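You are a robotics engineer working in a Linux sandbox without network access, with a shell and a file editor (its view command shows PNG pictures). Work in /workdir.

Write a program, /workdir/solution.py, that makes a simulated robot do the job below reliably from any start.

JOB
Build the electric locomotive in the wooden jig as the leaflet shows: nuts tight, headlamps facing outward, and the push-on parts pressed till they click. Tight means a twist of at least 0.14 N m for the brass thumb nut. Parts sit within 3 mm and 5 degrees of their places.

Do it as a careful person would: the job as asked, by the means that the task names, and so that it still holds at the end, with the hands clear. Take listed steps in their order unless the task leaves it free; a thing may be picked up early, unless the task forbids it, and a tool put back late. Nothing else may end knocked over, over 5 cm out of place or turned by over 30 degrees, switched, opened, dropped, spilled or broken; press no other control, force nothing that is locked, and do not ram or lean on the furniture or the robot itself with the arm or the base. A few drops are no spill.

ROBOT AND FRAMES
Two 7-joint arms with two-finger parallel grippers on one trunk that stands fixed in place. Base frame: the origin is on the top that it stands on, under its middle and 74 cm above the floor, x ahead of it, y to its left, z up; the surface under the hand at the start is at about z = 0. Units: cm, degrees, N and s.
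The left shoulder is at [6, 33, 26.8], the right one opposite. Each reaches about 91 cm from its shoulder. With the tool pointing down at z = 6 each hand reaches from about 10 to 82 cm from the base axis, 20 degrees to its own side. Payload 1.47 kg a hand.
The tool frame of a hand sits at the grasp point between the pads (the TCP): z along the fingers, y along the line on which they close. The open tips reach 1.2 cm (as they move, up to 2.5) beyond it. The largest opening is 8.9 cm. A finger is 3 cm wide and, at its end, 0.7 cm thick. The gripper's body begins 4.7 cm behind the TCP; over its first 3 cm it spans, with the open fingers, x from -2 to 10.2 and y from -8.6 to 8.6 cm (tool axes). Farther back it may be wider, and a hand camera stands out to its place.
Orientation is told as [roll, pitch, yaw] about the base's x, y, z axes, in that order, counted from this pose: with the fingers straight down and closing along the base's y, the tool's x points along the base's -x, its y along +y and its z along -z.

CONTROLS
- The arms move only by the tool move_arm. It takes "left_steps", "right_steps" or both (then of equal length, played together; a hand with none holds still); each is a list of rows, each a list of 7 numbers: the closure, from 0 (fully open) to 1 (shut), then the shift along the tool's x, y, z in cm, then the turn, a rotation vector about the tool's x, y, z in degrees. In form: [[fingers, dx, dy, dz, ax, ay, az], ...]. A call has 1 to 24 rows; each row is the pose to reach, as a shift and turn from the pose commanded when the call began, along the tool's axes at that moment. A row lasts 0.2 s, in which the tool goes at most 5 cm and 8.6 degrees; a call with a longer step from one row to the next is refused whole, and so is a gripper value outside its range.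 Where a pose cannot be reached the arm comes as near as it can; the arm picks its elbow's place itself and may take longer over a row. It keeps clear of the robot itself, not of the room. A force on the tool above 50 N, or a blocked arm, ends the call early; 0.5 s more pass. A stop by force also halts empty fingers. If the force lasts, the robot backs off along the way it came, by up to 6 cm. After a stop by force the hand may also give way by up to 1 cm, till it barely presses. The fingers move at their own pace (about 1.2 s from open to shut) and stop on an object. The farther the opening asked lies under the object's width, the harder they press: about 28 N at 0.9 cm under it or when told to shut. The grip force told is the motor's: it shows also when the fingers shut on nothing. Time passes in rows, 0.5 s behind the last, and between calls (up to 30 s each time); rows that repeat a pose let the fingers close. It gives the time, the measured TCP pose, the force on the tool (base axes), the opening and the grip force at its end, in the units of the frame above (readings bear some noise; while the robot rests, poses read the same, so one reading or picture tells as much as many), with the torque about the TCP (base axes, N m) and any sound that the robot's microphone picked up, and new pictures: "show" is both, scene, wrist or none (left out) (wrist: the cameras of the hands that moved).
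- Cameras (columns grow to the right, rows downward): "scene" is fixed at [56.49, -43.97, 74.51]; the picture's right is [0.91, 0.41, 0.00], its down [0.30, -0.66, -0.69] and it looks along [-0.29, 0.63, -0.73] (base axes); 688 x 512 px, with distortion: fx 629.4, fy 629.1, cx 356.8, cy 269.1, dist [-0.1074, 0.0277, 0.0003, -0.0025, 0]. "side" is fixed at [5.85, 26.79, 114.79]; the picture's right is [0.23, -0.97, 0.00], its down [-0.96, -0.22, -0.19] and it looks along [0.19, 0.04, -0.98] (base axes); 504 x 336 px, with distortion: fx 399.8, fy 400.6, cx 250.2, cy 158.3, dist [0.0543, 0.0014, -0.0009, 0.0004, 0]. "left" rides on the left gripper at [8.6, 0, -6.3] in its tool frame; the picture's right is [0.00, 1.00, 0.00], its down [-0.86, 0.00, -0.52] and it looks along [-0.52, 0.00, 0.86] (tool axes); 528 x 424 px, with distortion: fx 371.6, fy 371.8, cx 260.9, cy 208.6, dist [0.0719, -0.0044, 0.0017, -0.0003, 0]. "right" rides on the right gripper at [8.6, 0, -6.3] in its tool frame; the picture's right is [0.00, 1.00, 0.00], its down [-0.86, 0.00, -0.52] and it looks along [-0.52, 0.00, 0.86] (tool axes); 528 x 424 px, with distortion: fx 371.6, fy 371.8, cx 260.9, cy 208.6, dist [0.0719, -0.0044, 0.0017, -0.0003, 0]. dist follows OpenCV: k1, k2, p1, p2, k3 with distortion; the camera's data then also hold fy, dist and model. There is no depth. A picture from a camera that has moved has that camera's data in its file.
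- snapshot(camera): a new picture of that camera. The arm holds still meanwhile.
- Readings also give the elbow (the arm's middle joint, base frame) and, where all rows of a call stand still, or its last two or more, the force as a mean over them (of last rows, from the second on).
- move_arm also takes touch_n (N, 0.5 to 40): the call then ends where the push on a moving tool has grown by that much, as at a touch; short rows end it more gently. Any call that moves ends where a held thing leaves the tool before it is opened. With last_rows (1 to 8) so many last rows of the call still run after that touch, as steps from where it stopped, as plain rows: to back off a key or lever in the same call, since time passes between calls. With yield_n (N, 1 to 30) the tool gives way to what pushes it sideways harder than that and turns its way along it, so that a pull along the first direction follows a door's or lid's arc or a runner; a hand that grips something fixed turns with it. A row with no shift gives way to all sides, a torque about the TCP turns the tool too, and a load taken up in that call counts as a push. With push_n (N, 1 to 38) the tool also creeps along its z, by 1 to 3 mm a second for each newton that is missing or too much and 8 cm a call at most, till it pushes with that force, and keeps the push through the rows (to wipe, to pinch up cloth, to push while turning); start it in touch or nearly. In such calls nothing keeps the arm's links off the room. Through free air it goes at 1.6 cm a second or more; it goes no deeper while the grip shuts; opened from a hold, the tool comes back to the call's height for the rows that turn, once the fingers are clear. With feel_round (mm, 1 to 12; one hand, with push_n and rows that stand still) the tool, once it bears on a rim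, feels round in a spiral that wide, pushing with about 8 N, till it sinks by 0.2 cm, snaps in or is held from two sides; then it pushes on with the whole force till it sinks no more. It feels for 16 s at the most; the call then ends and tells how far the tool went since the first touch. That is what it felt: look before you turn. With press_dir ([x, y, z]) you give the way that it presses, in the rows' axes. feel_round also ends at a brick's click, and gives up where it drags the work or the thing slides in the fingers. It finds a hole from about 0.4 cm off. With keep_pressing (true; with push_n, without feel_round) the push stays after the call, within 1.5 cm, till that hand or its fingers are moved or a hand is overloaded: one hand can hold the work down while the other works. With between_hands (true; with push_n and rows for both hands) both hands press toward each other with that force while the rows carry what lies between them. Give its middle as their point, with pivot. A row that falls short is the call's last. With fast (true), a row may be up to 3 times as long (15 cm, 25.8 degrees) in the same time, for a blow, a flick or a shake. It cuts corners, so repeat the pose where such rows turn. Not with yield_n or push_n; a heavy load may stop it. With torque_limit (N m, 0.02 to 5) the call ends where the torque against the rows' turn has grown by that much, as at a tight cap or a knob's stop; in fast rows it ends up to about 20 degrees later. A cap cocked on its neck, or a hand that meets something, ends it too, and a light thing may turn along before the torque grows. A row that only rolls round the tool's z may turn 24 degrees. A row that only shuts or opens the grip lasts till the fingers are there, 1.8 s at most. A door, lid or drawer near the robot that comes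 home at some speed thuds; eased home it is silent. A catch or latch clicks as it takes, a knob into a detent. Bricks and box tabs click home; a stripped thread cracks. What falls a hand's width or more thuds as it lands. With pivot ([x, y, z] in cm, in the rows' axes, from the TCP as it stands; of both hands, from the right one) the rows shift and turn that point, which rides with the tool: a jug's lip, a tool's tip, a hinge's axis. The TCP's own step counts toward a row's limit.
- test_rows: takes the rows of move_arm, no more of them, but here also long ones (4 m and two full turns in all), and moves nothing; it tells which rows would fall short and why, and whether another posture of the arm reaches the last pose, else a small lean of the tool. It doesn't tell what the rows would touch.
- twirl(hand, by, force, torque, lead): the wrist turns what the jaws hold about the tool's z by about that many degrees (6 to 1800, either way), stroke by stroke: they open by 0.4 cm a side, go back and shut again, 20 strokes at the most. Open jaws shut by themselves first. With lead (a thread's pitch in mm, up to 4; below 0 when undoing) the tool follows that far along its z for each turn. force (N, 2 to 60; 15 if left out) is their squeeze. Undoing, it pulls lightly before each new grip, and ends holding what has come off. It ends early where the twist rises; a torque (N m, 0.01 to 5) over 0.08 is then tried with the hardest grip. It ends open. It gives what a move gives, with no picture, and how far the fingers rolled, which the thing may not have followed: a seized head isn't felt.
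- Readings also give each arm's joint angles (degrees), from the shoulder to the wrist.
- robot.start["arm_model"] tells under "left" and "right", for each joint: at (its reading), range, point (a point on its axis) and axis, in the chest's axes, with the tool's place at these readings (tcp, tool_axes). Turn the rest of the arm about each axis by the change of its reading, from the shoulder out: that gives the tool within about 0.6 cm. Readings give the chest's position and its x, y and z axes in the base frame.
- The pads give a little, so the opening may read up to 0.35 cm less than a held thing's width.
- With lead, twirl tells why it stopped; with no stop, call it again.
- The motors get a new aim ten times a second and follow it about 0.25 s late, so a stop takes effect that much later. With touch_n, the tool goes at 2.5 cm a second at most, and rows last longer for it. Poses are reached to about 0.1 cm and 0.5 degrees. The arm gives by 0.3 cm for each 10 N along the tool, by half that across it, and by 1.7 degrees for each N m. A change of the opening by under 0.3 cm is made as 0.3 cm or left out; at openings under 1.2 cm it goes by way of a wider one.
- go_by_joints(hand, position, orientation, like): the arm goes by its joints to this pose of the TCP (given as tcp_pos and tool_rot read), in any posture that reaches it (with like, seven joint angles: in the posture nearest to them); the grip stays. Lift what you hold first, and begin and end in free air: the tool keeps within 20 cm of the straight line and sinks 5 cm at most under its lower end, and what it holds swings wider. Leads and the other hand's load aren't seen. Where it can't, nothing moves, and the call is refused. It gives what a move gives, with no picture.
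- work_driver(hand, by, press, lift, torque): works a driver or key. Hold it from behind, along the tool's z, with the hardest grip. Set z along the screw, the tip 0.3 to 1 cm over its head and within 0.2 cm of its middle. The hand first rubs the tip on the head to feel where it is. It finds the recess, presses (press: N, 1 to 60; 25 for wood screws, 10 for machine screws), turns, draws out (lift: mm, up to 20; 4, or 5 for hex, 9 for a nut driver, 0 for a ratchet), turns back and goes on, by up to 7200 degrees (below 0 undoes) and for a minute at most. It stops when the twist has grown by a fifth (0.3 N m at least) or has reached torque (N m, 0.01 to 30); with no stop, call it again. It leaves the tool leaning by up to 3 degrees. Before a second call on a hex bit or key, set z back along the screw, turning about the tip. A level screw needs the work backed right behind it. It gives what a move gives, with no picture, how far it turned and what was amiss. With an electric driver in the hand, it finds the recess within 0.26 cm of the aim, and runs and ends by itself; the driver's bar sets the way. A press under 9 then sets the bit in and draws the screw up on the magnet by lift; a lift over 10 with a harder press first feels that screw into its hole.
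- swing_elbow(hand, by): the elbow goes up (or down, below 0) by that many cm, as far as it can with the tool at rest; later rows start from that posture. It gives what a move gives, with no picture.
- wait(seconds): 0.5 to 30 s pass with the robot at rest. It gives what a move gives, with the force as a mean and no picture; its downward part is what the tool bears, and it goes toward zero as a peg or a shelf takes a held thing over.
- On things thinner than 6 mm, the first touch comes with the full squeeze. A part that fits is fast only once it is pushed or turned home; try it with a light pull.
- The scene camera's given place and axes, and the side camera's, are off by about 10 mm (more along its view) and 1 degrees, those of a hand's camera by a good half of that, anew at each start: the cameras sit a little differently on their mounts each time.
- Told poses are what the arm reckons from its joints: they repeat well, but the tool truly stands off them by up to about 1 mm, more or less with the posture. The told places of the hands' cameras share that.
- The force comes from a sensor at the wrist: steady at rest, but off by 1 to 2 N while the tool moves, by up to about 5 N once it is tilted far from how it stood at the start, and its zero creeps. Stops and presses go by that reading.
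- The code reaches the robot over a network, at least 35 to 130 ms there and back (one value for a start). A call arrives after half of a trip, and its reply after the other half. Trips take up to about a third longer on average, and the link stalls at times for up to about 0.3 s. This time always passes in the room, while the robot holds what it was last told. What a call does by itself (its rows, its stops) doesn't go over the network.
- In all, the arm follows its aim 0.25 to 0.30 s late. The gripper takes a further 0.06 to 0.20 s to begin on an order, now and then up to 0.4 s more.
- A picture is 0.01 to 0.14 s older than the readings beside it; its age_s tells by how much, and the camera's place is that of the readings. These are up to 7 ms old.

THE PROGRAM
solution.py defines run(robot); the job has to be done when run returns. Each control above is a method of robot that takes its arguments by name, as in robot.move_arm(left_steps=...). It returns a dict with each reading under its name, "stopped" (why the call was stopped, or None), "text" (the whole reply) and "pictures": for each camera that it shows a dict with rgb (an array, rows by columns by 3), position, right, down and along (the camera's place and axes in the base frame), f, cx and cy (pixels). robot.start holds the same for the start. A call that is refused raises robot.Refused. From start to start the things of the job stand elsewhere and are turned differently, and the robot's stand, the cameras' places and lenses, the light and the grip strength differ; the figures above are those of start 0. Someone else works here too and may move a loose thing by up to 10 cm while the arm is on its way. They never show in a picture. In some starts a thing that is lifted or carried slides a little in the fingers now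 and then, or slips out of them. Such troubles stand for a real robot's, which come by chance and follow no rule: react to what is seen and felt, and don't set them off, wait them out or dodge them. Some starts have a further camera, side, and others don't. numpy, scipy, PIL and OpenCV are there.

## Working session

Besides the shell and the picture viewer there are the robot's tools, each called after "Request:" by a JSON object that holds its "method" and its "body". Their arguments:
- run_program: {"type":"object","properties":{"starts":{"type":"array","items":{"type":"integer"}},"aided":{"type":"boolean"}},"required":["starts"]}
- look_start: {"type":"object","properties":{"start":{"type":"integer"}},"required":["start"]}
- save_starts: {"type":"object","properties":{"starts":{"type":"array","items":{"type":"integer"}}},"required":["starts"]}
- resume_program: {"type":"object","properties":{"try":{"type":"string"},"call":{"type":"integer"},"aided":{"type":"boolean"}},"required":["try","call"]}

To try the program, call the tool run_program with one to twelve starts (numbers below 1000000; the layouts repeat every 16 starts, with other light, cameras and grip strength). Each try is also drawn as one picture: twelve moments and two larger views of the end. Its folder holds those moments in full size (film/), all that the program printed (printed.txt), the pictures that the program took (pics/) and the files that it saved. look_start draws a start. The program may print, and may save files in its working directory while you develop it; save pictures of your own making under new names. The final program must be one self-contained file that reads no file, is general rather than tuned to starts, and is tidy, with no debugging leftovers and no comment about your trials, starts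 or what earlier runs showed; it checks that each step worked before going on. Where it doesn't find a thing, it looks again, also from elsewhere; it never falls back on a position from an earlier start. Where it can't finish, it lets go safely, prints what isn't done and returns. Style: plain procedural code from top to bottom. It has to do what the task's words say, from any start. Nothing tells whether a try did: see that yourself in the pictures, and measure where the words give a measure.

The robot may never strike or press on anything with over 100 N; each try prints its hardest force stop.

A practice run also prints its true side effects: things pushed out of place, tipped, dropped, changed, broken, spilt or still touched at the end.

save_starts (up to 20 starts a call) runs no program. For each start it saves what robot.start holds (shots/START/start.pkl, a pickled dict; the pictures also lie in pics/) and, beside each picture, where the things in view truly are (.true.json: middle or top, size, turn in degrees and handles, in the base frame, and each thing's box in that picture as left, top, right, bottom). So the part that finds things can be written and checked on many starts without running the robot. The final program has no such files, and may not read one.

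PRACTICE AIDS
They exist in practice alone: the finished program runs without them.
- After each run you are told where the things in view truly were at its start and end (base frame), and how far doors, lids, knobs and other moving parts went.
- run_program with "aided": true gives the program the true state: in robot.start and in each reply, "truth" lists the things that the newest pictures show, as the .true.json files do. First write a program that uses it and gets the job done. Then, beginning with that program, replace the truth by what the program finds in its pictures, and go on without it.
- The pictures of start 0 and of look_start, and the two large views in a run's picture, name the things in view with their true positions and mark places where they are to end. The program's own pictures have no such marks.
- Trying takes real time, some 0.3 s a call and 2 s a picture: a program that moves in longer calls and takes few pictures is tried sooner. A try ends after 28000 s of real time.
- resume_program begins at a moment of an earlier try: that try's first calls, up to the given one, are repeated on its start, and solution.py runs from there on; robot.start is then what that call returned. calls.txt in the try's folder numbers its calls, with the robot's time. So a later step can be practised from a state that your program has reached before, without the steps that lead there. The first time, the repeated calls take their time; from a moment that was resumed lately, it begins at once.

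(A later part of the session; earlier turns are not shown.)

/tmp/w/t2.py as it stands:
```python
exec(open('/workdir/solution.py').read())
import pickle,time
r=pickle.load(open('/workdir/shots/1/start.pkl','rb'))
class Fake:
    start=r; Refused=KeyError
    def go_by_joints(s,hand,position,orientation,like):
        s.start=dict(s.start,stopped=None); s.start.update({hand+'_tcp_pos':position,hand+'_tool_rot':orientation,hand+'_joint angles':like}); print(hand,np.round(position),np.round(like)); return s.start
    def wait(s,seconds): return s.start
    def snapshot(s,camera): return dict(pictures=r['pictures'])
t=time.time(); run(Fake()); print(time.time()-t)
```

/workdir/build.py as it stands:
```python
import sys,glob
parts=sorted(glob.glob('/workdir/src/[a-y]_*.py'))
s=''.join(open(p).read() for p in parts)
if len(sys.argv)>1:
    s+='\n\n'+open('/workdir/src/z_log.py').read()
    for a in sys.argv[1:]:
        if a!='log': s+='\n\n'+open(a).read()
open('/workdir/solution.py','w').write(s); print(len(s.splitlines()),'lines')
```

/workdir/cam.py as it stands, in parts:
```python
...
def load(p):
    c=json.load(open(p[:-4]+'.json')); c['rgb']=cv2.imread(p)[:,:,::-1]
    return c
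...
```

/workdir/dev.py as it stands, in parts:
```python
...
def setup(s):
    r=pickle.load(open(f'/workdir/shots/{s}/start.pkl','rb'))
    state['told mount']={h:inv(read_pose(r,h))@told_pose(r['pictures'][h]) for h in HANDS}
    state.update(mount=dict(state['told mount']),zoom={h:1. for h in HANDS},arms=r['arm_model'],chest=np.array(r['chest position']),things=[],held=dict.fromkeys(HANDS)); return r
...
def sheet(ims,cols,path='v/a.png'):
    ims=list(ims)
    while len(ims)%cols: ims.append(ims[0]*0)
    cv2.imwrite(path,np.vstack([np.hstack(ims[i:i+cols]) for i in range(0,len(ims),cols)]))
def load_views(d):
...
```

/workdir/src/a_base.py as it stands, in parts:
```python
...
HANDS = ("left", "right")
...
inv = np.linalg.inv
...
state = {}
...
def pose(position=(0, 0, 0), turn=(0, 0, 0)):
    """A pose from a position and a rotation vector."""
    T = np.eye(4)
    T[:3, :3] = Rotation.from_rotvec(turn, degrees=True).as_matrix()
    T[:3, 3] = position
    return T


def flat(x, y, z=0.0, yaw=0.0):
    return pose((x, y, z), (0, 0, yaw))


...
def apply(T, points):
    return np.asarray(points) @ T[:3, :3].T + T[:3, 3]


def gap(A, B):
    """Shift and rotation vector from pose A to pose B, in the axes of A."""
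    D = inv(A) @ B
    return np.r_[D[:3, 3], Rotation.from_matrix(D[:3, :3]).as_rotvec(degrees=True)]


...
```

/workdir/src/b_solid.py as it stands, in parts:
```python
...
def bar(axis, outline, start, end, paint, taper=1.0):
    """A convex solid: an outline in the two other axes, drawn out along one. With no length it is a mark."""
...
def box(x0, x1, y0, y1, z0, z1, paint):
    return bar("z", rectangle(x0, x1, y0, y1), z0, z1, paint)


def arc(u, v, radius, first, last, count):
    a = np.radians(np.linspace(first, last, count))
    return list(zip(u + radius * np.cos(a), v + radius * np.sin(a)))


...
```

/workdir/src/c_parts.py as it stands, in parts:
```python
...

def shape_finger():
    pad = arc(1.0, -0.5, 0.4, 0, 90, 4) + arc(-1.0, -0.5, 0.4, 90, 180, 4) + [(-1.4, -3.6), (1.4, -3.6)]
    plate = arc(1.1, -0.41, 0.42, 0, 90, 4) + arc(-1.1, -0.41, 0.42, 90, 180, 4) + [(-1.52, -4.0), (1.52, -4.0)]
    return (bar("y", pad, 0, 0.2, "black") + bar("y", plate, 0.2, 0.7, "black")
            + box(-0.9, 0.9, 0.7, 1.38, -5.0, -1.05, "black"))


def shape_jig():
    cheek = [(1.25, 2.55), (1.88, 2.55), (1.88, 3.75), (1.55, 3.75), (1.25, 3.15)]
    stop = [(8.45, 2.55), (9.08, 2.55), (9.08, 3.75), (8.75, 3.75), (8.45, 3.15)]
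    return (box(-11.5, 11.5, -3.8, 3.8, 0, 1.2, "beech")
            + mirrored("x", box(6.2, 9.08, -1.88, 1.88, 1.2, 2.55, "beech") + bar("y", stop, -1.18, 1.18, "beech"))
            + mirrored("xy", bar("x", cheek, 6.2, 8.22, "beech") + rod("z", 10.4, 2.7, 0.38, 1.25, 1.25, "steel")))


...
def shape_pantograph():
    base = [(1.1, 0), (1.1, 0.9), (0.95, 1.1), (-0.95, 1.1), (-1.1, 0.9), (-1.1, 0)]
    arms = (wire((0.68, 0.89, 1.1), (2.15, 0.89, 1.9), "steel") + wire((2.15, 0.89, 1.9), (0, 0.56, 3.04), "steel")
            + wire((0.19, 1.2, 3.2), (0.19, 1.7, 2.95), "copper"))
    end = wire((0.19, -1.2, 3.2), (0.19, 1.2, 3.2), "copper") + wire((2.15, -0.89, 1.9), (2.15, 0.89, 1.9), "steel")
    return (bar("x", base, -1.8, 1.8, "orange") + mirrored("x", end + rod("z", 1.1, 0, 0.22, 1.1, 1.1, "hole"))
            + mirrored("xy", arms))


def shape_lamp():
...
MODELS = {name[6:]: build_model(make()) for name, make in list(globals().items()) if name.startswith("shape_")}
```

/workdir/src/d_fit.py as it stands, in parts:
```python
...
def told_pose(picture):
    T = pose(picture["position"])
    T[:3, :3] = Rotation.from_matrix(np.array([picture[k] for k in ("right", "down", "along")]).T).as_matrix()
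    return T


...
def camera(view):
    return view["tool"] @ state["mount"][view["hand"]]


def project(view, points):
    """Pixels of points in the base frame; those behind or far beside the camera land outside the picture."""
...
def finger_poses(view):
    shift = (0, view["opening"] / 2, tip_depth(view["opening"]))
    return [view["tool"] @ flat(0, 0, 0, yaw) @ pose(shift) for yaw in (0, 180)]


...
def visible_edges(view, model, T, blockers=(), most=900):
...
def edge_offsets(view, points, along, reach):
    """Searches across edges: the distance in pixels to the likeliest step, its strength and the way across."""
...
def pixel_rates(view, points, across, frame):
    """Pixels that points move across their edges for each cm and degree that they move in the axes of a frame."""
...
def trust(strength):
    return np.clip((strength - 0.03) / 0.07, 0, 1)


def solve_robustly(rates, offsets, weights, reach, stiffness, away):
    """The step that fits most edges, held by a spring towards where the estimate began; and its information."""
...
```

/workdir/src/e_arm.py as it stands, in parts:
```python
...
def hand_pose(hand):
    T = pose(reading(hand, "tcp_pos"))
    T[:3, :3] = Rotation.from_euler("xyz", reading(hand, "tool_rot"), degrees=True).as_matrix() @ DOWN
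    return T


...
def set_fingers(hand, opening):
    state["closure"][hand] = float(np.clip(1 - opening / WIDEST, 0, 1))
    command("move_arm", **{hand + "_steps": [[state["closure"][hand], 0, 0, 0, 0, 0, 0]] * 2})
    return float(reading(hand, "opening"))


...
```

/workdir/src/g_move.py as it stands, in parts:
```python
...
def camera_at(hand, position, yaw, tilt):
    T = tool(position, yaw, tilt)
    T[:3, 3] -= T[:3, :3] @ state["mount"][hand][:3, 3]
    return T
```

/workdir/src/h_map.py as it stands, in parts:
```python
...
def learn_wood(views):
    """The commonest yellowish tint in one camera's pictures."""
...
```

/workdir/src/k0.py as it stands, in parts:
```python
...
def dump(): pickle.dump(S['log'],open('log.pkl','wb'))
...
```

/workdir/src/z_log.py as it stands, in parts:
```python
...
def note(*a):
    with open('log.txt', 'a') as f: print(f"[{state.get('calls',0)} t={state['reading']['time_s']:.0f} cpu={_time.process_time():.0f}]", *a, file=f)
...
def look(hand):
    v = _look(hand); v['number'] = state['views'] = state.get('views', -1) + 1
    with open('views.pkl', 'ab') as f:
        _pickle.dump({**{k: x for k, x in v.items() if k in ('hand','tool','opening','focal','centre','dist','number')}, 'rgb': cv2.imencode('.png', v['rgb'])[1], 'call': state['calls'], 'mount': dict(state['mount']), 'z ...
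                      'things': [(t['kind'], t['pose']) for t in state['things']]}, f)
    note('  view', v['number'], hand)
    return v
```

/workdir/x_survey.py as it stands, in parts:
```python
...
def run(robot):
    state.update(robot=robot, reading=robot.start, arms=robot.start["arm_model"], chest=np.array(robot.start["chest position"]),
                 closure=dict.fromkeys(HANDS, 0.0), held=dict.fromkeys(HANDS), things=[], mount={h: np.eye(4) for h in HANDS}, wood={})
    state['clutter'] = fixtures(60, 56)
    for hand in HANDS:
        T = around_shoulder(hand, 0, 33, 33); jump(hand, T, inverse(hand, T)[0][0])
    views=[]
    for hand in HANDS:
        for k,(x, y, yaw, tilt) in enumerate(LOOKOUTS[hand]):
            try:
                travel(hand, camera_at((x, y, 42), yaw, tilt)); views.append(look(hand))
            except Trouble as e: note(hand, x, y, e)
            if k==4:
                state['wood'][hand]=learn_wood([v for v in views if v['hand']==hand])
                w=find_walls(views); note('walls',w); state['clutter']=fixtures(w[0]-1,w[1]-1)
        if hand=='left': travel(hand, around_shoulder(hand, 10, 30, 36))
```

```bash
cd /workdir && cat fitdim.py t2.py && ls v runs && cat > t.py <<'E'
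exec(open('dev.py').read())
setup(3); V=load_views('010_start3')
print(len(V))
sheet([cv2.resize(v['rgb'][:,:,::-1],None,fx=.75,fy=.75,interpolation=cv2.INTER_AREA) for v in V],4)
E
python t.py
```

```text
from dev import *
import scipy.sparse as sp
SRC=open('src/c_parts.py').read()
class Shape:
    def __init__(s,kind,fixed=()):
        s.kind=kind; s.node=[n for n in ast.parse(SRC).body if isinstance(n,ast.FunctionDef) and n.name=='shape_'+kind][0]
        s.consts=[c for c in ast.walk(s.node) if isinstance(c,ast.Constant) and isinstance(c.value,float) and c.value>0.01]
        s.keys=sorted({c.value for c in s.consts}); s.idx=[s.keys.index(c.value) for c in s.consts]
        s.val=np.array(s.keys); s.sig=np.array([1e-4 if k in fixed or fixed=='all' else .25 for k in s.keys]); s.rebuild()
    def solids(s,val):
        for c,i in zip(s.consts,s.idx): c.value=float(val[i])
        g=dict(globals()); exec(compile(ast.Module([s.node],[]),'x','exec'),g); return g['shape_'+s.kind]()
    def rebuild(s):
        so=s.solids(s.val); m=MODELS[s.kind]=build_model(so); C=np.vstack([np.vstack(x[:2]) for x in so]); off=np.cumsum([0]+[2*len(x[0]) for x in so])
        D=np.stack([(np.vstack([np.vstack(x[:2]) for x in s.solids(s.val+1e-4*e)])-C)/1e-4 for e in np.eye(len(s.val))],-1)
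        J=np.zeros((len(m['edge']),3,len(s.val)))
        for i,(p,a,o) in enumerate(zip(m['edge'],m['along'],m['owner'])):
            d=C[off[o]:off[o+1]]-p; t=d@a; r=norm(d-t[:,None]*a,axis=1)
            A=np.argmin(r+(t>0)*9); B=np.argmin(r+(t<=0)*9); f=-t[A]/(t[B]-t[A]); J[i]=D[off[o]+A]*(1-f)+D[off[o]+B]*f
        s.J=J
def joint(objs,views,shapes,reaches,mount_sig=(.6,.6,1.2,.6,.6,.6),jit=(.04,.04,.04,.08,.08,.08),focal=0.,verbose=True):
    """objs: list of dict(kind,T,views[idx],sig)"""
    hands=sorted({v['hand'] for v in views}); n=0; col={}
    def alloc(k,c):
        nonlocal n; col[k]=slice(n,n+c); n+=c
    for h in hands: alloc(h,6); alloc('f'+h,1)
    for i in range(len(objs)): alloc(('o',i),6)
    for i in range(len(views)): alloc(('v',i),6)
    for k,s in shapes.items(): alloc(('s',k),len(s.val))
    sig=np.zeros(n); away=np.zeros(n)
    for h in hands: sig[col[h]]=mount_sig; sig[col['f'+h]]=focal+1e-6; away[col[h]]=gap(state['told mount'][h],state['mount'][h])*(mount_sig[0]>.1)
    for i,o in enumerate(objs): sig[col['o',i]]=o.get('sig',(2,2,.003,.01,.01,10))
    for i,v in enumerate(views): sig[col['v',i]]=jit; v.setdefault('tool0',v['tool'].copy()); away[col['v',i]]=gap(v['tool0'],v['tool'])
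    for k,s in shapes.items(): sig[col['s',k]]=s.sig; away[col['s',k]]=s.val-np.array(s.keys)
    for reach in reaches:
        R=[];O=[];W=[]
        for oi,o in enumerate(objs):
            m=MODELS[o['kind']];T=o['T']
            for vi in o['views']:
                v=views[vi]; T=finger_poses(v)[o['side']] if 'side' in o else T; i=visible_edges(v,m,T,o.get('blockers',()),500)
                if len(i)<6: continue
                P=apply(T,m['edge'][i]); off,st,ac=edge_offsets(v,P,m['along'][i]@T[:3,:3].T,reach)
                A=np.zeros((len(i),n),np.float32); c=-pixel_rates(v,P,ac,camera(v)); A[:,col[v['hand']]]=c; A[:,col['v',vi]]=0 if 'side' in o else -pixel_rates(v,P,ac,v['tool'])
                A[:,col['f'+v['hand']]]=((project(v,P)-v['centre'])*ac).sum(1)[:,None]
                F=np.eye(4); F[:3,3]=T[:3,3]; A[:,col['o',oi]]=pixel_rates(v,P,ac,F)
                if o['kind'] in shapes: A[:,col['s',o['kind']]]=np.einsum('ia,iak->ik',pixel_rates(v,P,ac,T)[:,:3],shapes[o['kind']].J[i])
                R.append(sp.csr_matrix(A));O.append(off);W.append(trust(st)*m['length'][i]/m['length'][i].mean())
        R=sp.vstack(R).astype(float);O=np.concatenate(O);W=np.concatenate(W); K=np.diag(1/sig**2); step=np.zeros(n)
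        for sc in (reach,reach/2,reach/3,reach/4):
            w=W/(1+((O-R@step)/max(sc,.5))**2)**2; H=(R.T@R.multiply(w[:,None])).toarray()+K; step=np.linalg.solve(H,R.T@(w*O)-K@away)
        away+=step
        for h in hands: d=step[col[h]]; state['mount'][h]=state['mount'][h]@pose(d[:3],d[3:]); state['zoom'][h]+=step[col['f'+h]][0]
        for i,o in enumerate(objs): d=step[col['o',i]]; F=np.eye(4);F[:3,3]=o['T'][:3,3]; o['T']=F@pose(d[:3],d[3:])@inv(F)@o['T']
        for i,v in enumerate(views): d=step[col['v',i]]; v['tool']=v['tool']@pose(d[:3],d[3:])
        for k,s in shapes.items(): s.val=s.val+step[col['s',k]]; s.rebuild()
    e=np.sqrt(np.diag(inv(H)))
    if verbose:
        print('match',round(np.mean(W*np.exp(-((O-R@step)/.9)**2)),3),'jitter',np.std([away[col['v',i]] for i in range(len(views))],0).round(3))
        for h in hands: print(h,gap(state['told mount'][h],state['mount'][h]).round(2),e[col[h]].round(2),round(state['zoom'][h],4))
        for k,s in shapes.items(): print(k,' '.join(f'{a}>{b:.2f}'+('?' if c>.04 else '') for a,b,c,g in zip(s.keys,s.val,e[col['s',k]],s.sig) if g>1e-3))
np.set_printoptions(suppress=True,linewidth=200)
from fitdim import *
setup(5); V=load_log('runs/004_start5/log.pkl')
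d,objs=pickle.load(open('fit5c.pkl','rb'))
OLD=np.array([[0, -0.8567, -0.5158, 8.62], [1, 0, 0, 0], [0, -0.5158, 0.8567, -6.25], [0, 0, 0, 1]])
state['mount']={h:state['told mount'][h]@d[h] for h in HANDS}
fo=[dict(kind='finger',T=np.eye(4),side=k,views=[3,10,20,34,50,54],sig=[1e-4]*6) for k in (0,1)]
sh={'finger':Shape('finger',(3.6,4.0,5.0))}; sh['finger'].sig=np.minimum(sh['finger'].sig,.05)
joint(fo,V,sh,(8,6,4,3,2),mount_sig=[1e-4]*6,jit=[1e-4]*6)
joint(objs+fo,V,sh,(4,3,2,2,1.5,1.5),jit=(.05,.05,.05,.07,.07,.07),focal=.015)
sheet([overlay(V[i],[('finger',F)],centre=(x,335),half=95,gamma=.5) for i in (3,34) for F,x in zip(finger_poses(V[i]),(450,70))],4)
runs:
002_start5
003_start5
004_start5
005_start0
005_start1
005_start4
005_start9
006_start5
007_start2
008_start5
009_start5
010_start0
010_start1
010_start2
010_start3
010_start4
010_start5
010_start6
010_start7

v:
a.png
lay_a.png
lay_b.png
lay_c.png
lay_d.png
leaf0.png
leaf1.png
leaf2.png
leaf_all.png
p_a.png
p_b.png
p_c.png
11
```

View /workdir/v/a.png

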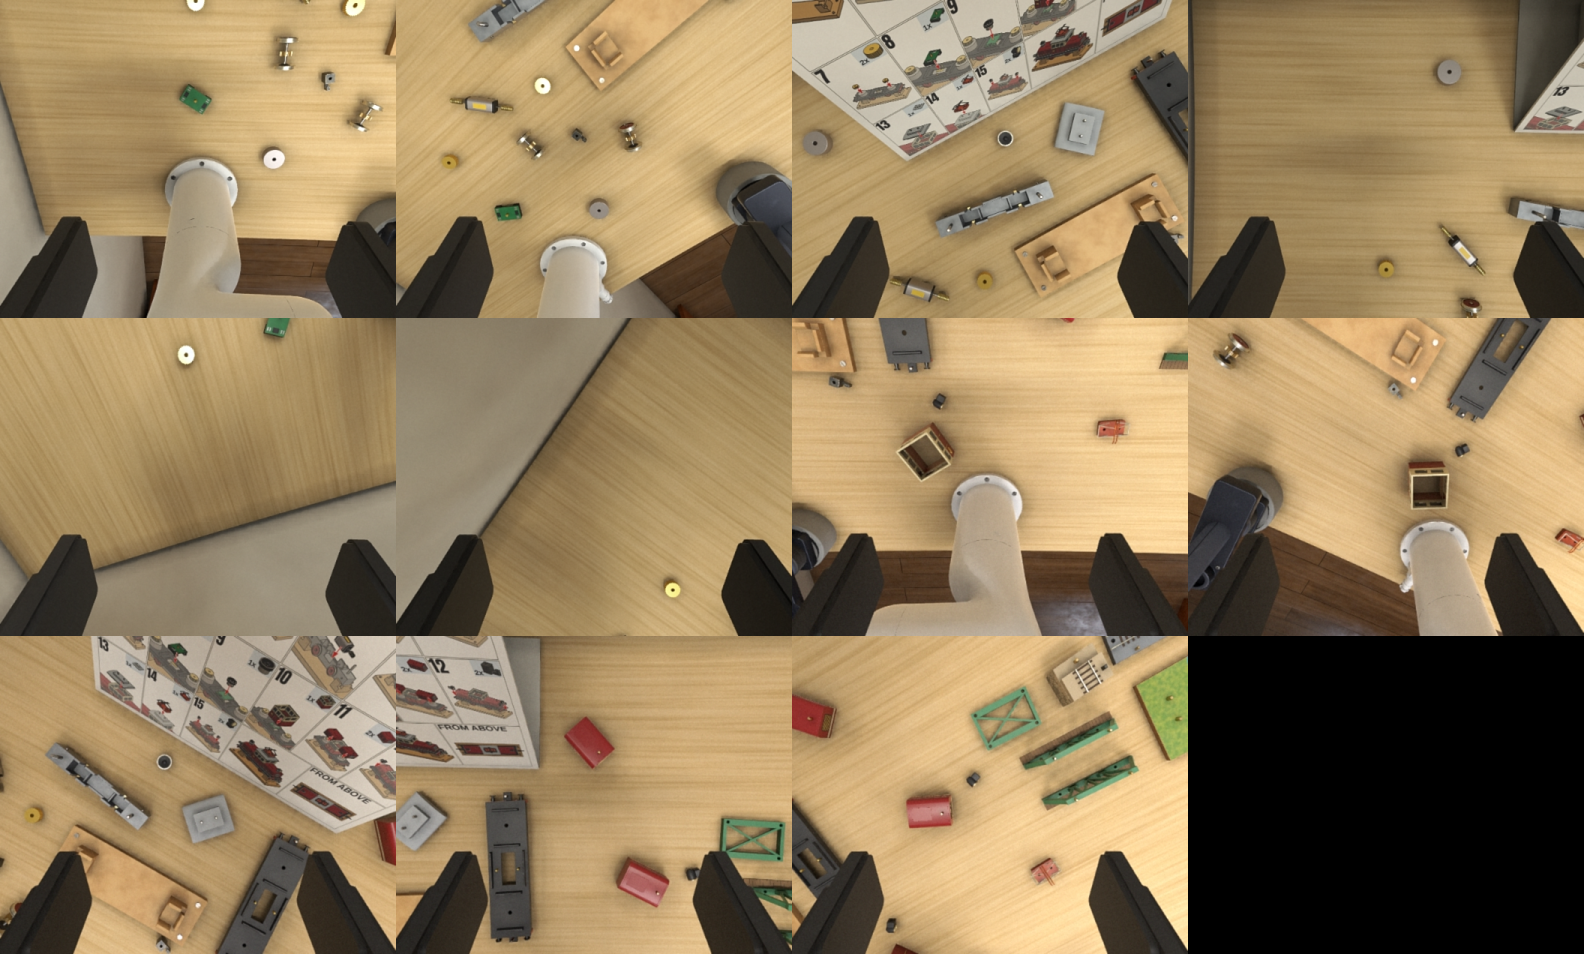

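```bash
cd /workdir && python - <<'E'
import re
s=open('src/c_parts.py').read()
a=s.index('def shape_finger'); b=s.index('def shape_jig')
s=s[:a]+'''def shape_finger():
    pad = arc(1.13, -0.45, 0.34, 0, 90, 4) + arc(-1.13, -0.45, 0.34, 90, 180, 4) + [(-1.46, -3.6), (1.46, -3.6)]
    plate = arc(1.13, -0.37, 0.44, 0, 90, 4) + arc(-1.13, -0.37, 0.44, 90, 180, 4) + [(-1.56, -4.0), (1.56, -4.0)]
    return (bar("y", pad, 0, 0.22, "black") + bar("y", plate, 0.22, 0.71, "black")
            + box(-0.85, 0.85, 0.71, 1.34, -5.0, -1.15, "black"))


'''+s[b:]
s=s.replace('''"hole"))

MODELS''','''"hole"))


MODELS''')
open('src/c_parts.py','w').write(s)
s=open('src/d_fit.py').read().rstrip()+'''


def calibrate(views, things, reaches):
    """Fits the cameras' mounts and focal lengths, together with the things' poses, to those things and the fingers."""
    count = 14 + 6 * (len(things) + len(views))
    spread = np.r_[np.tile([0.6, 0.6, 1.2, 0.6, 0.6, 0.6, 0.006], 2), np.tile([2, 2, 0.03, 0.05, 0.05, 10], len(things)),
                   np.tile([0.04, 0.04, 0.04, 0.06, 0.06, 0.06], len(views))]
    away = np.zeros(count)
    away[:14] = np.ravel([np.r_[gap(state["told mount"][h], state["mount"][h]), state["zoom"][h] - 1] for h in HANDS])
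    for reach in reaches:
        rates, facts = [], []
        for v, view in enumerate(views, len(things)):
            seen = [(t, thing["kind"], thing["pose"]) for t, thing in enumerate(things)]
            for t, kind, T in seen + [(None, "finger", F) for F in finger_poses(view)]:
                model = MODELS[kind]
                i = visible_edges(view, model, T, most=1500 if kind == "jig" else 400)
                if len(i) < 10:
                    continue
                points = apply(T, model["edge"][i])
                offsets, strength, across = edge_offsets(view, points, model["along"][i] @ T[:3, :3].T, reach)
                block, first = np.zeros((len(i), count), np.float32), 7 * HANDS.index(view["hand"])
                block[:, first:first + 6] = -pixel_rates(view, points, across, camera(view))
                block[:, first + 6] = ((project(view, points) - view["centre"]) * across).sum(1)
                if t is not None:
                    block[:, 14 + 6 * t:20 + 6 * t] = pixel_rates(view, points, across, pose(T[:3, 3]))
                    block[:, 14 + 6 * v:20 + 6 * v] = -pixel_rates(view, points, across, view["tool"])
                rates.append(block)
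                facts.append(np.c_[offsets, trust(strength) * (0.1 if t is None else 1)])
        step = solve_robustly(np.vstack(rates), *np.vstack(facts).T, reach, np.diag(spread ** -2), away)[0]
        away += step
        for hand, change in zip(HANDS, step[:14].reshape(2, 7)):
            state["mount"][hand] = state["mount"][hand] @ pose(change[:3], change[3:6])
            state["zoom"][hand] += change[6]
        changes = [pose(change[:3], change[3:]) for change in step[14:].reshape(-1, 6)]
        for thing, change in zip(things, changes):
            here = pose(thing["pose"][:3, 3])
            thing["pose"] = here @ change @ inv(here) @ thing["pose"]
        for view, change in zip(views, changes[len(things):]):
            view["tool"] = view["tool"] @ change
'''
open('src/d_fit.py','w').write(s)
s=open('x_survey.py').read()
s=s.replace('''things=[], mount={h: np.eye(4) for h in HANDS}, wood={})''','''things=[], zoom=dict.fromkeys(HANDS, 1.0), wood={})
    state["told mount"] = {h: inv(hand_pose(h)) @ told_pose(robot.start["pictures"][h]) for h in HANDS}
    state["mount"] = dict(state["told mount"])''').replace('camera_at((x','camera_at(hand, (x')
s+='''    for w in (6, 4, 2, 1.0, 0): note('closure', w, set_fingers('right', w)); look('right')
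'''
open('x_survey.py','w').write(s)
E
python build.py x_survey.py
cat > t.py <<'E'
exec(open('dev.py').read())
for s in range(8):
    setup(s); V=load_views(f'010_start{s}'); t=time.time()
    calibrate(V,[],(30,20,12,8,5,3,2,1.5))
    print(s,[gap(state['told mount'][h],state['mount'][h]) for h in HANDS],state['zoom'],time.time()-t)
E
python t.py
```

```text
956 lines
0 [array([-0.21,  0.31, -0.8 , -0.54,  0.41, -0.47]), array([ 0.25,  0.77, -0.84, -0.43, -0.3 , -0.35])] {'left': np.float64(1.0009552329192553), 'right': np.float64(1.0012229276706888)} 1.131113052368164
1 [array([-0.39,  0.59, -0.45,  0.09,  0.29,  0.08]), array([ 0.42,  0.1 ,  0.33, -0.23, -0.12, -0.56])] {'left': np.float64(1.0007308035082787), 'right': np.float64(1.0012586191537607)} 0.8311707973480225
2 [array([-0.04,  0.03,  0.33,  0.25, -0.53, -0.96]), array([ 0.15, -0.13, -0.19,  0.08, -0.27, -0.02])] {'left': np.float64(1.000150954611936), 'right': np.float64(0.9994837643760734)} 0.9568710327148438
3 [array([-0.64,  0.51,  0.43,  0.26, -0.02, -0.22]), array([ 0.05, -0.05, -0.97, -0.23,  0.29, -0.  ])] {'left': np.float64(1.000138272954554), 'right': np.float64(1.0010911357078431)} 0.8329925537109375
4 [array([ 0.27, -0.12,  0.23,  0.03, -0.13, -0.77]), array([ 0.02,  0.03, -0.2 , -0.02,  0.42,  0.32])] {'left': np.float64(1.0002351274519665), 'right': np.float64(1.0006711669265613)} 0.7243692874908447
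5 [array([-0.04,  0.71, -0.72, -0.06,  0.01,  0.47]), array([ 0.23,  0.54, -0.89, -0.2 ,  0.02, -0.55])] {'left': np.float64(0.9997656235085497), 'right': np.float64(0.99907569852495)} 0.9845535755157471
6 [array([ 0.05,  0.02,  0.33, -0.21,  0.5 ,  0.71]), array([-0.1 ,  0.04,  0.08,  0.01,  0.18,  0.34])] {'left': np.float64(1.0011632391346934), 'right': np.float64(0.9999655661575251)} 0.7950026988983154
7 [array([-0.05,  0.12, -0.64,  0.25, -0.16, -0.27]), array([-0.15,  0.36, -0.98,  0.36,  0.12,  0.19])] {'left': np.float64(0.9999653033498306), 'right': np.float64(0.9994151694271898)} 0.8222064971923828
```

Request:
{"method": "run_program", "body": {"starts": [8,9,10,11,12,13,14,15]}}

```text
start 8: the program ran to its end; ended at 66 s after 51 calls; force stops 0; side effects: none; picture: runs/011_start8/film.png
truly, at the start (base frame, cm): cast chassis block middle [45.1, 15.6, 2.8], turned 88.0 degrees; red driving wheelset middle [20.1, 14.9, 1.4], turned -91.0 degrees; red driving wheelset middle [18.3, 26.7, 1.4], turned -86.0 degrees; twin-worm motor middle [38.0, 20.8, 1.0], turned 71.0 degrees; black footplate middle [45.1, -9.7, 1.1], turned -105.0 degrees; round ballast disc middle [57.0, 42.4, 0.7], turned -177.0 degrees; round ballast disc middle [63.8, 27.6, 0.7], turned -38.0 degrees; locomotive cab middle [24.3, 0.0, 2.6], turned -14.0 degrees; red bonnet middle [33.0, -30.6, 2.0], turned -61.0 degrees; red bonnet middle [45.9, -34.0, 2.0], turned -67.0 degrees; hook coupling middle [32.1, 27.2, 0.8], turned -165.0 degrees; hook coupling middle [52.0, 32.9, 0.8], turned 126.0 degrees; brass thumb nut middle [30.3, 44.8, 0.6], turned -112.0 degrees; brass thumb nut middle [20.6, 36.9, 0.6], turned 27.0 degrees; green decoder board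 middle [27.1, 18.8, 0.9], turned 73.0 degrees; small loudspeaker middle [34.8, 35.7, 0.7], turned -65.0 degrees
truly, at the end (base frame, cm): cast chassis block middle [45.1, 15.6, 2.8], turned 88.0 degrees; red driving wheelset middle [20.1, 14.9, 1.4], turned -91.0 degrees; red driving wheelset middle [18.3, 26.7, 1.4], turned -86.0 degrees; twin-worm motor middle [38.0, 20.8, 1.0], turned 71.0 degrees; black footplate middle [45.1, -9.7, 1.1], turned -105.0 degrees; round ballast disc middle [57.0, 42.4, 0.7], turned -177.0 degrees; locomotive cab middle [24.3, 0.0, 2.6], turned -14.0 degrees; red bonnet middle [33.0, -30.6, 2.0], turned -61.0 degrees; red bonnet middle [45.9, -34.0, 2.0], turned -67.0 degrees; hook coupling middle [32.1, 27.2, 0.8], turned -165.0 degrees; hook coupling middle [52.0, 32.9, 0.8], turned 126.0 degrees; brass thumb nut middle [30.3, 44.8, 0.6], turned -112.0 degrees; brass thumb nut middle [20.6, 36.9, 0.6], turned 27.0 degrees; green decoder board middle [27.1, 18.8, 0.9], turned 73.0 degrees; small loudspeaker middle [34.8, 35.7, 0.7], turned -65.0 degrees; grey cab roof middle [31.7, -18.3, 1.4], turned -121.0 degrees

start 9: the program ran to its end; ended at 69 s after 57 calls; force stops 0; side effects: none; picture: runs/011_start9/film.png
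truly, at the start (base frame, cm): cast chassis block middle [10.3, 57.4, 2.8], turned -39.0 degrees; red driving wheelset middle [25.2, 64.0, 1.4], turned -87.0 degrees; red driving wheelset middle [17.2, 70.7, 1.4], turned -77.0 degrees; twin-worm motor middle [64.5, 83.4, 1.0], turned -85.0 degrees; black footplate middle [39.5, 38.8, 1.1], turned -110.0 degrees; round ballast disc middle [40.1, 89.0, 0.7], turned 44.0 degrees; round ballast disc middle [61.8, 71.8, 0.7], turned -37.0 degrees; locomotive cab middle [41.0, 58.3, 2.6], turned -73.0 degrees; red bonnet middle [22.2, 6.7, 2.0], turned 178.0 degrees; red bonnet middle [33.4, 13.3, 2.0], turned -38.0 degrees; hook coupling middle [23.9, 46.6, 0.8], turned 57.0 degrees; hook coupling middle [40.0, 75.6, 0.8], turned 130.0 degrees; brass thumb nut middle [53.5, 80.4, 0.6], turned -67.0 degrees; brass thumb nut middle [46.2, 67.8, 0.6], turned -162.0 degrees; green decoder board middle [40.3, 68.8, 0.9], turned 162.0 degrees; small loudspeaker middle [27.1, 58.5, 0.7], turned -113.0 degrees
truly, at the end (base frame, cm): cast chassis block middle [10.3, 57.4, 2.8], turned -39.0 degrees; red driving wheelset middle [25.2, 64.0, 1.4], turned -87.0 degrees; red driving wheelset middle [17.2, 70.7, 1.4], turned -77.0 degrees; twin-worm motor middle [64.5, 83.4, 1.0], turned -85.0 degrees; black footplate middle [39.5, 38.8, 1.1], turned -110.0 degrees; round ballast disc middle [40.1, 89.0, 0.7], turned 44.0 degrees; round ballast disc middle [61.8, 71.8, 0.7], turned -37.0 degrees; locomotive cab middle [41.0, 58.3, 2.6], turned -73.0 degrees; red bonnet middle [22.2, 6.7, 2.0], turned 178.0 degrees; red bonnet middle [33.4, 13.3, 2.0], turned -38.0 degrees; hook coupling middle [23.9, 46.6, 0.8], turned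 57.0 degrees; hook coupling middle [40.0, 75.6, 0.8], turned 130.0 degrees; brass thumb nut middle [53.5, 80.4, 0.6], turned -67.0 degrees; brass thumb nut middle [46.2, 67.8, 0.6], turned -162.0 degrees; green decoder board middle [40.3, 68.8, 0.9], turned 162.0 degrees; small loudspeaker middle [27.1, 58.5, 0.7], turned -113.0 degrees

start 10: the program ran to its end; ended at 65 s after 57 calls; force stops 0; side effects: none; picture: runs/011_start10/film.png
truly, at the start (base frame, cm): cast chassis block middle [38.7, 27.1, 2.8], turned -84.0 degrees; red driving wheelset middle [30.5, 30.1, 1.4], turned -91.0 degrees; red driving wheelset middle [24.5, 40.9, 1.4], turned -131.0 degrees; twin-worm motor middle [17.2, 17.2, 1.0], turned -125.0 degrees; black footplate middle [38.8, 4.9, 1.1], turned -93.0 degrees; round ballast disc middle [41.9, 51.0, 0.7], turned 44.0 degrees; round ballast disc middle [23.6, 58.6, 0.7], turned 118.0 degrees; locomotive cab middle [4.1, 12.8, 2.6], turned 121.0 degrees; red bonnet middle [26.1, -26.3, 2.0], turned -25.0 degrees; red bonnet middle [17.3, -9.1, 2.0], turned -37.0 degrees; hook coupling middle [29.5, -0.1, 0.8], turned 119.0 degrees; hook coupling middle [30.9, 34.5, 0.8], turned 3.0 degrees; brass thumb nut middle [21.6, 30.7, 0.6], turned -158.0 degrees; brass thumb nut middle [18.6, 42.5, 0.6], turned -75.0 degrees; green decoder board middle [27.2, 47.3, 0.9], turned -112.0 degrees; small loudspeaker middle [41.0, 44.2, 0.7], turned 77.0 degrees
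truly, at the end (base frame, cm): cast chassis block middle [38.7, 27.1, 2.8], turned -84.0 degrees; red driving wheelset middle [30.5, 30.1, 1.4], turned -91.0 degrees; red driving wheelset middle [24.5, 40.9, 1.4], turned -131.0 degrees; twin-worm motor middle [17.2, 17.2, 1.0], turned -125.0 degrees; black footplate middle [38.8, 4.9, 1.1], turned -93.0 degrees; round ballast disc middle [41.9, 51.0, 0.7], turned 44.0 degrees; round ballast disc middle [23.6, 58.6, 0.7], turned 118.0 degrees; locomotive cab middle [4.1, 12.8, 2.6], turned 121.0 degrees; red bonnet middle [26.1, -26.3, 2.0], turned -25.0 degrees; red bonnet middle [17.3, -9.1, 2.0], turned -37.0 degrees; hook coupling middle [29.5, -0.1, 0.8], turned 119.0 degrees; hook coupling middle [30.9, 34.5, 0.8], turned 3.0 degrees; brass thumb nut middle [21.6, 30.7, 0.6], turned -158.0 degrees; brass thumb nut middle [18.6, 42.5, 0.6], turned -75.0 degrees; green decoder board middle [27.2, 47.3, 0.9], turned -112.0 degrees; small loudspeaker middle [41.0, 44.2, 0.7], turned 77.0 degrees

start 11: the program ran to its end; ended at 64 s after 51 calls; force stops 0; side effects: none; picture: runs/011_start11/film.png
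truly, at the start (base frame, cm): cast chassis block middle [20.8, 15.9, 2.8], turned 114.0 degrees; red driving wheelset middle [35.2, 16.0, 1.4], turned -119.0 degrees; red driving wheelset middle [25.8, 28.7, 1.4], turned -96.0 degrees; twin-worm motor middle [15.7, 40.0, 1.0], turned -160.0 degrees; black footplate middle [17.7, -22.4, 1.1], turned 98.0 degrees; round ballast disc middle [31.8, 41.5, 0.7], turned -73.0 degrees; round ballast disc middle [41.7, 41.9, 0.7], turned -166.0 degrees; locomotive cab middle [44.1, -15.7, 2.6], turned 31.0 degrees; red bonnet middle [28.0, -14.9, 2.0], turned 46.0 degrees; red bonnet middle [30.1, -40.5, 2.0], turned 20.0 degrees; hook coupling middle [46.8, 31.1, 0.8], turned 50.0 degrees; hook coupling middle [28.8, 21.4, 0.8], turned 145.0 degrees; brass thumb nut middle [47.3, -2.1, 0.6], turned 22.0 degrees; brass thumb nut middle [47.4, 21.0, 0.6], turned 97.0 degrees; green decoder board middle [40.6, 8.7, 0.9], turned -124.0 degrees; small loudspeaker middle [41.4, 1.9, 0.7], turned -16.0 degrees
truly, at the end (base frame, cm): cast chassis block middle [20.8, 15.9, 2.8], turned 114.0 degrees; red driving wheelset middle [35.2, 16.0, 1.4], turned -119.0 degrees; red driving wheelset middle [25.8, 28.7, 1.4], turned -96.0 degrees; twin-worm motor middle [15.7, 40.0, 1.0], turned -160.0 degrees; black footplate middle [17.7, -22.4, 1.1], turned 98.0 degrees; round ballast disc middle [31.8, 41.5, 0.7], turned -73.0 degrees; round ballast disc middle [41.7, 41.9, 0.7], turned -166.0 degrees; locomotive cab middle [44.1, -15.7, 2.6], turned 31.0 degrees; red bonnet middle [28.0, -14.9, 2.0], turned 46.0 degrees; red bonnet middle [30.1, -40.5, 2.0], turned 20.0 degrees; hook coupling middle [46.8, 31.1, 0.8], turned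 50.0 degrees; hook coupling middle [28.8, 21.4, 0.8], turned 145.0 degrees; brass thumb nut middle [47.3, -2.1, 0.6], turned 22.0 degrees; brass thumb nut middle [47.4, 21.0, 0.6], turned 97.0 degrees; green decoder board middle [40.6, 8.7, 0.9], turned -124.0 degrees; small loudspeaker middle [41.4, 1.9, 0.7], turned -16.0 degrees

start 12: the program ran to its end; ended at 66 s after 54 calls; force stops 0; side effects: none; picture: runs/011_start12/film.png
truly, at the start (base frame, cm): cast chassis block middle [42.5, 14.0, 2.8], turned 131.0 degrees; red driving wheelset middle [17.7, 29.0, 1.4], turned -80.0 degrees; red driving wheelset middle [23.8, 25.0, 1.4], turned -80.0 degrees; twin-worm motor middle [42.9, 49.6, 1.0], turned 1.0 degrees; black footplate middle [40.2, -5.3, 1.1], turned -173.0 degrees; round ballast disc middle [59.4, 39.3, 0.7], turned 113.0 degrees; round ballast disc middle [11.6, 46.9, 0.7], turned -123.0 degrees; locomotive cab middle [45.6, -22.4, 2.6], turned -130.0 degrees; red bonnet middle [22.7, -6.7, 2.0], turned -148.0 degrees; red bonnet middle [34.5, -34.2, 2.0], turned 108.0 degrees; hook coupling middle [25.1, 12.4, 0.8], turned -44.0 degrees; hook coupling middle [46.2, 27.6, 0.8], turned 5.0 degrees; brass thumb nut middle [36.1, 24.8, 0.6], turned -168.0 degrees; brass thumb nut middle [24.2, 36.9, 0.6], turned -37.0 degrees; green decoder board middle [38.5, 32.2, 0.9], turned -110.0 degrees; small loudspeaker middle [21.0, 15.9, 0.7], turned -83.0 degrees
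truly, at the end (base frame, cm): cast chassis block middle [42.5, 14.0, 2.8], turned 131.0 degrees; red driving wheelset middle [17.7, 29.0, 1.4], turned -80.0 degrees; red driving wheelset middle [23.8, 25.0, 1.4], turned -80.0 degrees; twin-worm motor middle [42.9, 49.6, 1.0], turned 1.0 degrees; black footplate middle [40.2, -5.3, 1.1], turned -173.0 degrees; round ballast disc middle [59.4, 39.3, 0.7], turned 113.0 degrees; round ballast disc middle [11.6, 46.9, 0.7], turned -123.0 degrees; locomotive cab middle [45.6, -22.4, 2.6], turned -130.0 degrees; red bonnet middle [22.7, -6.7, 2.0], turned -148.0 degrees; red bonnet middle [34.5, -34.2, 2.0], turned 108.0 degrees; hook coupling middle [25.1, 12.4, 0.8], turned -44.0 degrees; hook coupling middle [46.2, 27.6, 0.8], turned 5.0 degrees; brass thumb nut middle [36.1, 24.8, 0.6], turned -168.0 degrees; brass thumb nut middle [24.2, 36.9, 0.6], turned -37.0 degrees; green decoder board middle [38.5, 32.2, 0.9], turned -110.0 degrees; small loudspeaker middle [21.0, 15.9, 0.7], turned -83.0 degrees

start 13: the program ran to its end; ended at 66 s after 53 calls; force stops 0; side effects: none; picture: runs/011_start13/film.png
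truly, at the start (base frame, cm): cast chassis block middle [43.4, 6.4, 2.8], turned 126.0 degrees; red driving wheelset middle [31.4, 16.4, 1.4], turned -52.0 degrees; red driving wheelset middle [21.2, 23.7, 1.4], turned -90.0 degrees; twin-worm motor middle [18.2, -6.1, 1.0], turned 167.0 degrees; black footplate middle [42.6, -21.0, 1.1], turned -86.0 degrees; round ballast disc middle [37.3, 29.4, 0.7], turned -56.0 degrees; round ballast disc middle [45.0, 25.9, 0.7], turned -140.0 degrees; locomotive cab middle [22.2, -40.4, 2.6], turned 141.0 degrees; red bonnet middle [31.2, -29.2, 2.0], turned -118.0 degrees; red bonnet middle [51.9, -37.3, 2.0], turned 63.0 degrees; hook coupling middle [10.5, 3.5, 0.8], turned -30.0 degrees; hook coupling middle [49.5, 17.8, 0.8], turned 123.0 degrees; brass thumb nut middle [39.6, 19.2, 0.6], turned 40.0 degrees; brass thumb nut middle [52.7, 34.9, 0.6], turned 4.0 degrees; green decoder board middle [22.8, -0.1, 0.9], turned -67.0 degrees; small loudspeaker middle [52.3, 23.2, 0.7], turned -139.0 degrees
truly, at the end (base frame, cm): cast chassis block middle [43.4, 6.4, 2.8], turned 126.0 degrees; red driving wheelset middle [31.4, 16.4, 1.4], turned -52.0 degrees; red driving wheelset middle [21.2, 23.7, 1.4], turned -90.0 degrees; twin-worm motor middle [18.2, -6.1, 1.0], turned 167.0 degrees; black footplate middle [42.6, -21.0, 1.1], turned -86.0 degrees; round ballast disc middle [37.3, 29.4, 0.7], turned -56.0 degrees; round ballast disc middle [45.0, 25.9, 0.7], turned -140.0 degrees; locomotive cab middle [22.2, -40.4, 2.6], turned 141.0 degrees; red bonnet middle [31.2, -29.2, 2.0], turned -118.0 degrees; red bonnet middle [51.9, -37.3, 2.0], turned 63.0 degrees; hook coupling middle [10.5, 3.5, 0.8], turned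 -30.0 degrees; brass thumb nut middle [52.7, 34.9, 0.6], turned 4.0 degrees; green decoder board middle [22.8, -0.1, 0.9], turned -67.0 degrees; small loudspeaker middle [52.3, 23.2, 0.7], turned -139.0 degrees; grey cab roof middle [41.4, -47.3, 1.4], turned -146.0 degrees; roof pantograph middle [22.9, -26.8, 1.3], turned -40.0 degrees

start 14: the program ran to its end; ended at 65 s after 54 calls; force stops 0; side effects: none; picture: runs/011_start14/film.png
truly, at the start (base frame, cm): cast chassis block middle [40.3, 23.7, 2.8], turned 70.0 degrees; red driving wheelset middle [31.1, 21.9, 1.4], turned -83.0 degrees; red driving wheelset middle [29.4, 34.9, 1.4], turned -94.0 degrees; twin-worm motor middle [23.6, 32.2, 1.0], turned -82.0 degrees; black footplate middle [44.5, -5.4, 1.1], turned 91.0 degrees; round ballast disc middle [43.0, 37.0, 0.7], turned -146.0 degrees; round ballast disc middle [60.8, 35.6, 0.7], turned 145.0 degrees; locomotive cab middle [16.7, -21.2, 2.6], turned 179.0 degrees; red bonnet middle [36.0, -15.9, 2.0], turned 138.0 degrees; red bonnet middle [13.7, 1.2, 2.0], turned 118.0 degrees; hook coupling middle [51.0, 34.2, 0.8], turned -74.0 degrees; hook coupling middle [21.6, 7.6, 0.8], turned -89.0 degrees; brass thumb nut middle [51.3, 27.4, 0.6], turned 98.0 degrees; brass thumb nut middle [18.3, 18.4, 0.6], turned 11.0 degrees; green decoder board middle [36.4, 43.7, 0.9], turned -126.0 degrees; small loudspeaker middle [47.3, 17.8, 0.7], turned -20.0 degrees
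truly, at the end (base frame, cm): cast chassis block middle [40.3, 23.7, 2.8], turned 70.0 degrees; red driving wheelset middle [31.1, 21.9, 1.4], turned -83.0 degrees; red driving wheelset middle [29.4, 34.9, 1.4], turned -94.0 degrees; twin-worm motor middle [23.6, 32.2, 1.0], turned -82.0 degrees; black footplate middle [44.5, -5.4, 1.1], turned 91.0 degrees; round ballast disc middle [43.0, 37.0, 0.7], turned -146.0 degrees; round ballast disc middle [60.8, 35.6, 0.7], turned 145.0 degrees; locomotive cab middle [16.7, -21.2, 2.6], turned 179.0 degrees; red bonnet middle [36.0, -15.9, 2.0], turned 138.0 degrees; red bonnet middle [13.7, 1.2, 2.0], turned 118.0 degrees; hook coupling middle [51.0, 34.2, 0.8], turned -74.0 degrees; hook coupling middle [21.6, 7.6, 0.8], turned -89.0 degrees; brass thumb nut middle [51.3, 27.4, 0.6], turned 98.0 degrees; brass thumb nut middle [18.3, 18.4, 0.6], turned 11.0 degrees; green decoder board middle [36.4, 43.7, 0.9], turned -126.0 degrees; small loudspeaker middle [47.3, 17.8, 0.7], turned -20.0 degrees

start 15: the program ran to its end; ended at 65 s after 51 calls; force stops 0; side effects: none; picture: runs/011_start15/film.png
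truly, at the start (base frame, cm): cast chassis block middle [24.0, 33.1, 2.8], turned -135.0 degrees; red driving wheelset middle [22.9, 8.1, 1.4], turned -104.0 degrees; red driving wheelset middle [17.8, 21.5, 1.4], turned -108.0 degrees; twin-worm motor middle [35.6, 32.4, 1.0], turned -84.0 degrees; black footplate middle [47.5, -9.2, 1.1], turned -75.0 degrees; round ballast disc middle [59.5, 24.6, 0.7], turned 173.0 degrees; round ballast disc middle [35.5, 17.1, 0.7], turned 105.0 degrees; locomotive cab middle [17.1, 0.2, 2.6], turned -26.0 degrees; red bonnet middle [23.2, -11.8, 2.0], turned 108.0 degrees; red bonnet middle [26.4, -42.3, 2.0], turned -100.0 degrees; hook coupling middle [24.8, 1.6, 0.8], turned -151.0 degrees; hook coupling middle [47.7, 7.5, 0.8], turned 173.0 degrees; brass thumb nut middle [43.1, 11.8, 0.6], turned 72.0 degrees; brass thumb nut middle [44.6, 23.0, 0.6], turned -44.0 degrees; green decoder board middle [11.2, 16.1, 0.9], turned 176.0 degrees; small loudspeaker middle [32.3, 10.0, 0.7], turned 150.0 degrees
truly, at the end (base frame, cm): cast chassis block middle [24.0, 33.1, 2.8], turned -135.0 degrees; red driving wheelset middle [22.9, 8.1, 1.4], turned -104.0 degrees; red driving wheelset middle [17.8, 21.5, 1.4], turned -108.0 degrees; twin-worm motor middle [35.6, 32.4, 1.0], turned -84.0 degrees; black footplate middle [47.5, -9.2, 1.1], turned -75.0 degrees; round ballast disc middle [59.5, 24.6, 0.7], turned 173.0 degrees; round ballast disc middle [35.5, 17.1, 0.7], turned 105.0 degrees; locomotive cab middle [17.1, 0.2, 2.6], turned -26.0 degrees; red bonnet middle [23.2, -11.8, 2.0], turned 108.0 degrees; red bonnet middle [26.4, -42.3, 2.0], turned -100.0 degrees; hook coupling middle [24.8, 1.6, 0.8], turned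 -151.0 degrees; hook coupling middle [47.7, 7.5, 0.8], turned 173.0 degrees; brass thumb nut middle [43.1, 11.8, 0.6], turned 72.0 degrees; brass thumb nut middle [44.6, 23.0, 0.6], turned -44.0 degrees; green decoder board middle [11.2, 16.1, 0.9], turned 176.0 degrees; small loudspeaker middle [32.3, 10.0, 0.7], turned 150.0 degrees
```

```bash
cd /workdir && grep closure runs/011_start8/log.txt; grep -h -E "walls|no clear|REFUSED" runs/011_start*/log.txt | cut -c1-90 | head -50; cat >> dev.py <<'E'
NAMES={'chassis':'chassis','wheelset':'wheelset','motor':'motor','footplate':'footplate','disc':'disc','roof':'roof','cab':'cab','bonnet':'bonnet','coupling':'coupling','nut':'nut','board':'board','speaker':'speaker','pantograph':'pantograph','lamp':'lamp','jig':'jig'}
def truth_things(s):
    out={}
    for f in glob.glob(f'/workdir/shots/{s}/pics/*.true.json'):
        for t in json.load(open(f)):
            k=[k for k in NAMES if k in t['name']]
            if not k: continue
            k='pantograph' if 'pantograph' in k else k[0]
            T=flat(*t['centre'][:2],0,t['yaw'])
            if k=='coupling': T=T@flat(-.6,0)
            out[k,round(t['centre'][0]),round(t['centre'][1])]=dict(kind=k,pose=T)
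    return list(out.values())
def survey(s):
    setup(s); V=load_views(f'010_start{s}') if s<8 else load_views(f'011_start{s}')[:-5]
    state['wood']={h:learn_wood([v for v in V if v['hand']==h]) for h in HANDS}
    return V
E
cat > t.py <<'E'
exec(open('dev.py').read())
DB={}
for s in range(16):
    V=survey(s); t=time.time(); th=truth_things(s)
    calibrate(V,[],(30,20,12,8,5,3,2,1.5))
    m0=dict(state['mount'])
    calibrate(V,th,(6,4,3,2,1.5,1.5))
    tr=truth_things(s); d=np.array([a['pose'][:2,3]-b['pose'][:2,3] for a,b in zip(th,tr)])
    print(s,len(th),[gap(m0[h],state['mount'][h]) for h in HANDS],np.array([state['zoom'][h]-1 for h in HANDS])*100,d.mean(0),d.std(0),round(time.time()-t))
    DB[s]=dict(mount=dict(state['mount']),zoom=dict(state['zoom']),things=th,tools=[v['tool'] for v in V])
pickle.dump(DB,open('db.pkl','wb'))
E
python t.py
```

```text
[37 t=54 cpu=8] closure 6 6.01
[40 t=56 cpu=8] closure 4 4.0
[43 t=59 cpu=8] closure 2 2.0
[46 t=62 cpu=8] closure 1.0 0.99
[49 t=64 cpu=8] closure 0 0.0
[17 t=24 cpu=3] walls (np.float64(68.125), np.float64(80.625))
[26 t=35 cpu=5] left 20 86 the left arm has no clear way
[42 t=52 cpu=6] walls (np.float64(68.625), np.float64(81.625))
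[17 t=24 cpu=3] walls (np.float64(72.625), np.float64(66.125))
[20 t=30 cpu=5] left 22 66 the left arm has no clear way
[20 t=30 cpu=5] left 50 76 the left arm has no clear way
[20 t=30 cpu=6] left 20 86 the left arm has no clear way
[36 t=51 cpu=7] walls (np.float64(73.125), np.float64(67.125))
[17 t=24 cpu=3] walls (np.float64(72.625), np.float64(77.125))
[23 t=32 cpu=5] left 50 76 the left arm has no clear way
[23 t=32 cpu=6] left 20 86 the left arm has no clear way
[39 t=51 cpu=7] walls (np.float64(73.625), np.float64(77.125))
[17 t=25 cpu=3] walls (np.float64(73.125), np.float64(62.125))
[22 t=33 cpu=5] left 22 66 the left arm has no clear way
[22 t=33 cpu=6] left 50 76 the left arm has no clear way
[22 t=33 cpu=7] left 20 86 the left arm has no clear way
[38 t=52 cpu=8] walls (np.float64(73.625), np.float64(62.125))
[17 t=23 cpu=3] walls (np.float64(72.125), np.float64(70.125))
[23 t=31 cpu=5] left 50 76 the left arm has no clear way
[23 t=31 cpu=6] left 20 86 the left arm has no clear way
[39 t=50 cpu=7] walls (np.float64(73.125), np.float64(71.625))
[17 t=25 cpu=3] walls (np.float64(73.125), np.float64(62.125))
[20 t=30 cpu=5] left 22 66 the left arm has no clear way
[20 t=30 cpu=6] left 50 76 the left arm has no clear way
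[20 t=30 cpu=7] left 20 86 the left arm has no clear way
[36 t=51 cpu=9] walls (np.float64(73.125), np.float64(62.125))
[17 t=25 cpu=3] walls (np.float64(73.125), np.float64(66.125))
[20 t=30 cpu=4] left 22 66 the left arm has no clear way
[20 t=30 cpu=5] left 50 76 the left arm has no clear way
[20 t=30 cpu=7] left 20 86 the left arm has no clear way
[36 t=51 cpu=8] walls (np.float64(73.125), np.float64(66.625))
[17 t=24 cpu=3] walls (np.float64(74.125), np.float64(85.625))
[26 t=36 cpu=5] left 20 86 the left arm has no clear way
[42 t=55 cpu=7] walls (np.float64(74.125), np.float64(104.125))Traceback (most recent call last):
  File "/workdir/t.py", line 4, in <module>
    V=survey(s); t=time.time(); th=truth_things(s)
                                   ~~~~~~~~~~~~^^^
  File "<string>", line 44, in truth_things
TypeError: string indices must be integers, not 'str'
```

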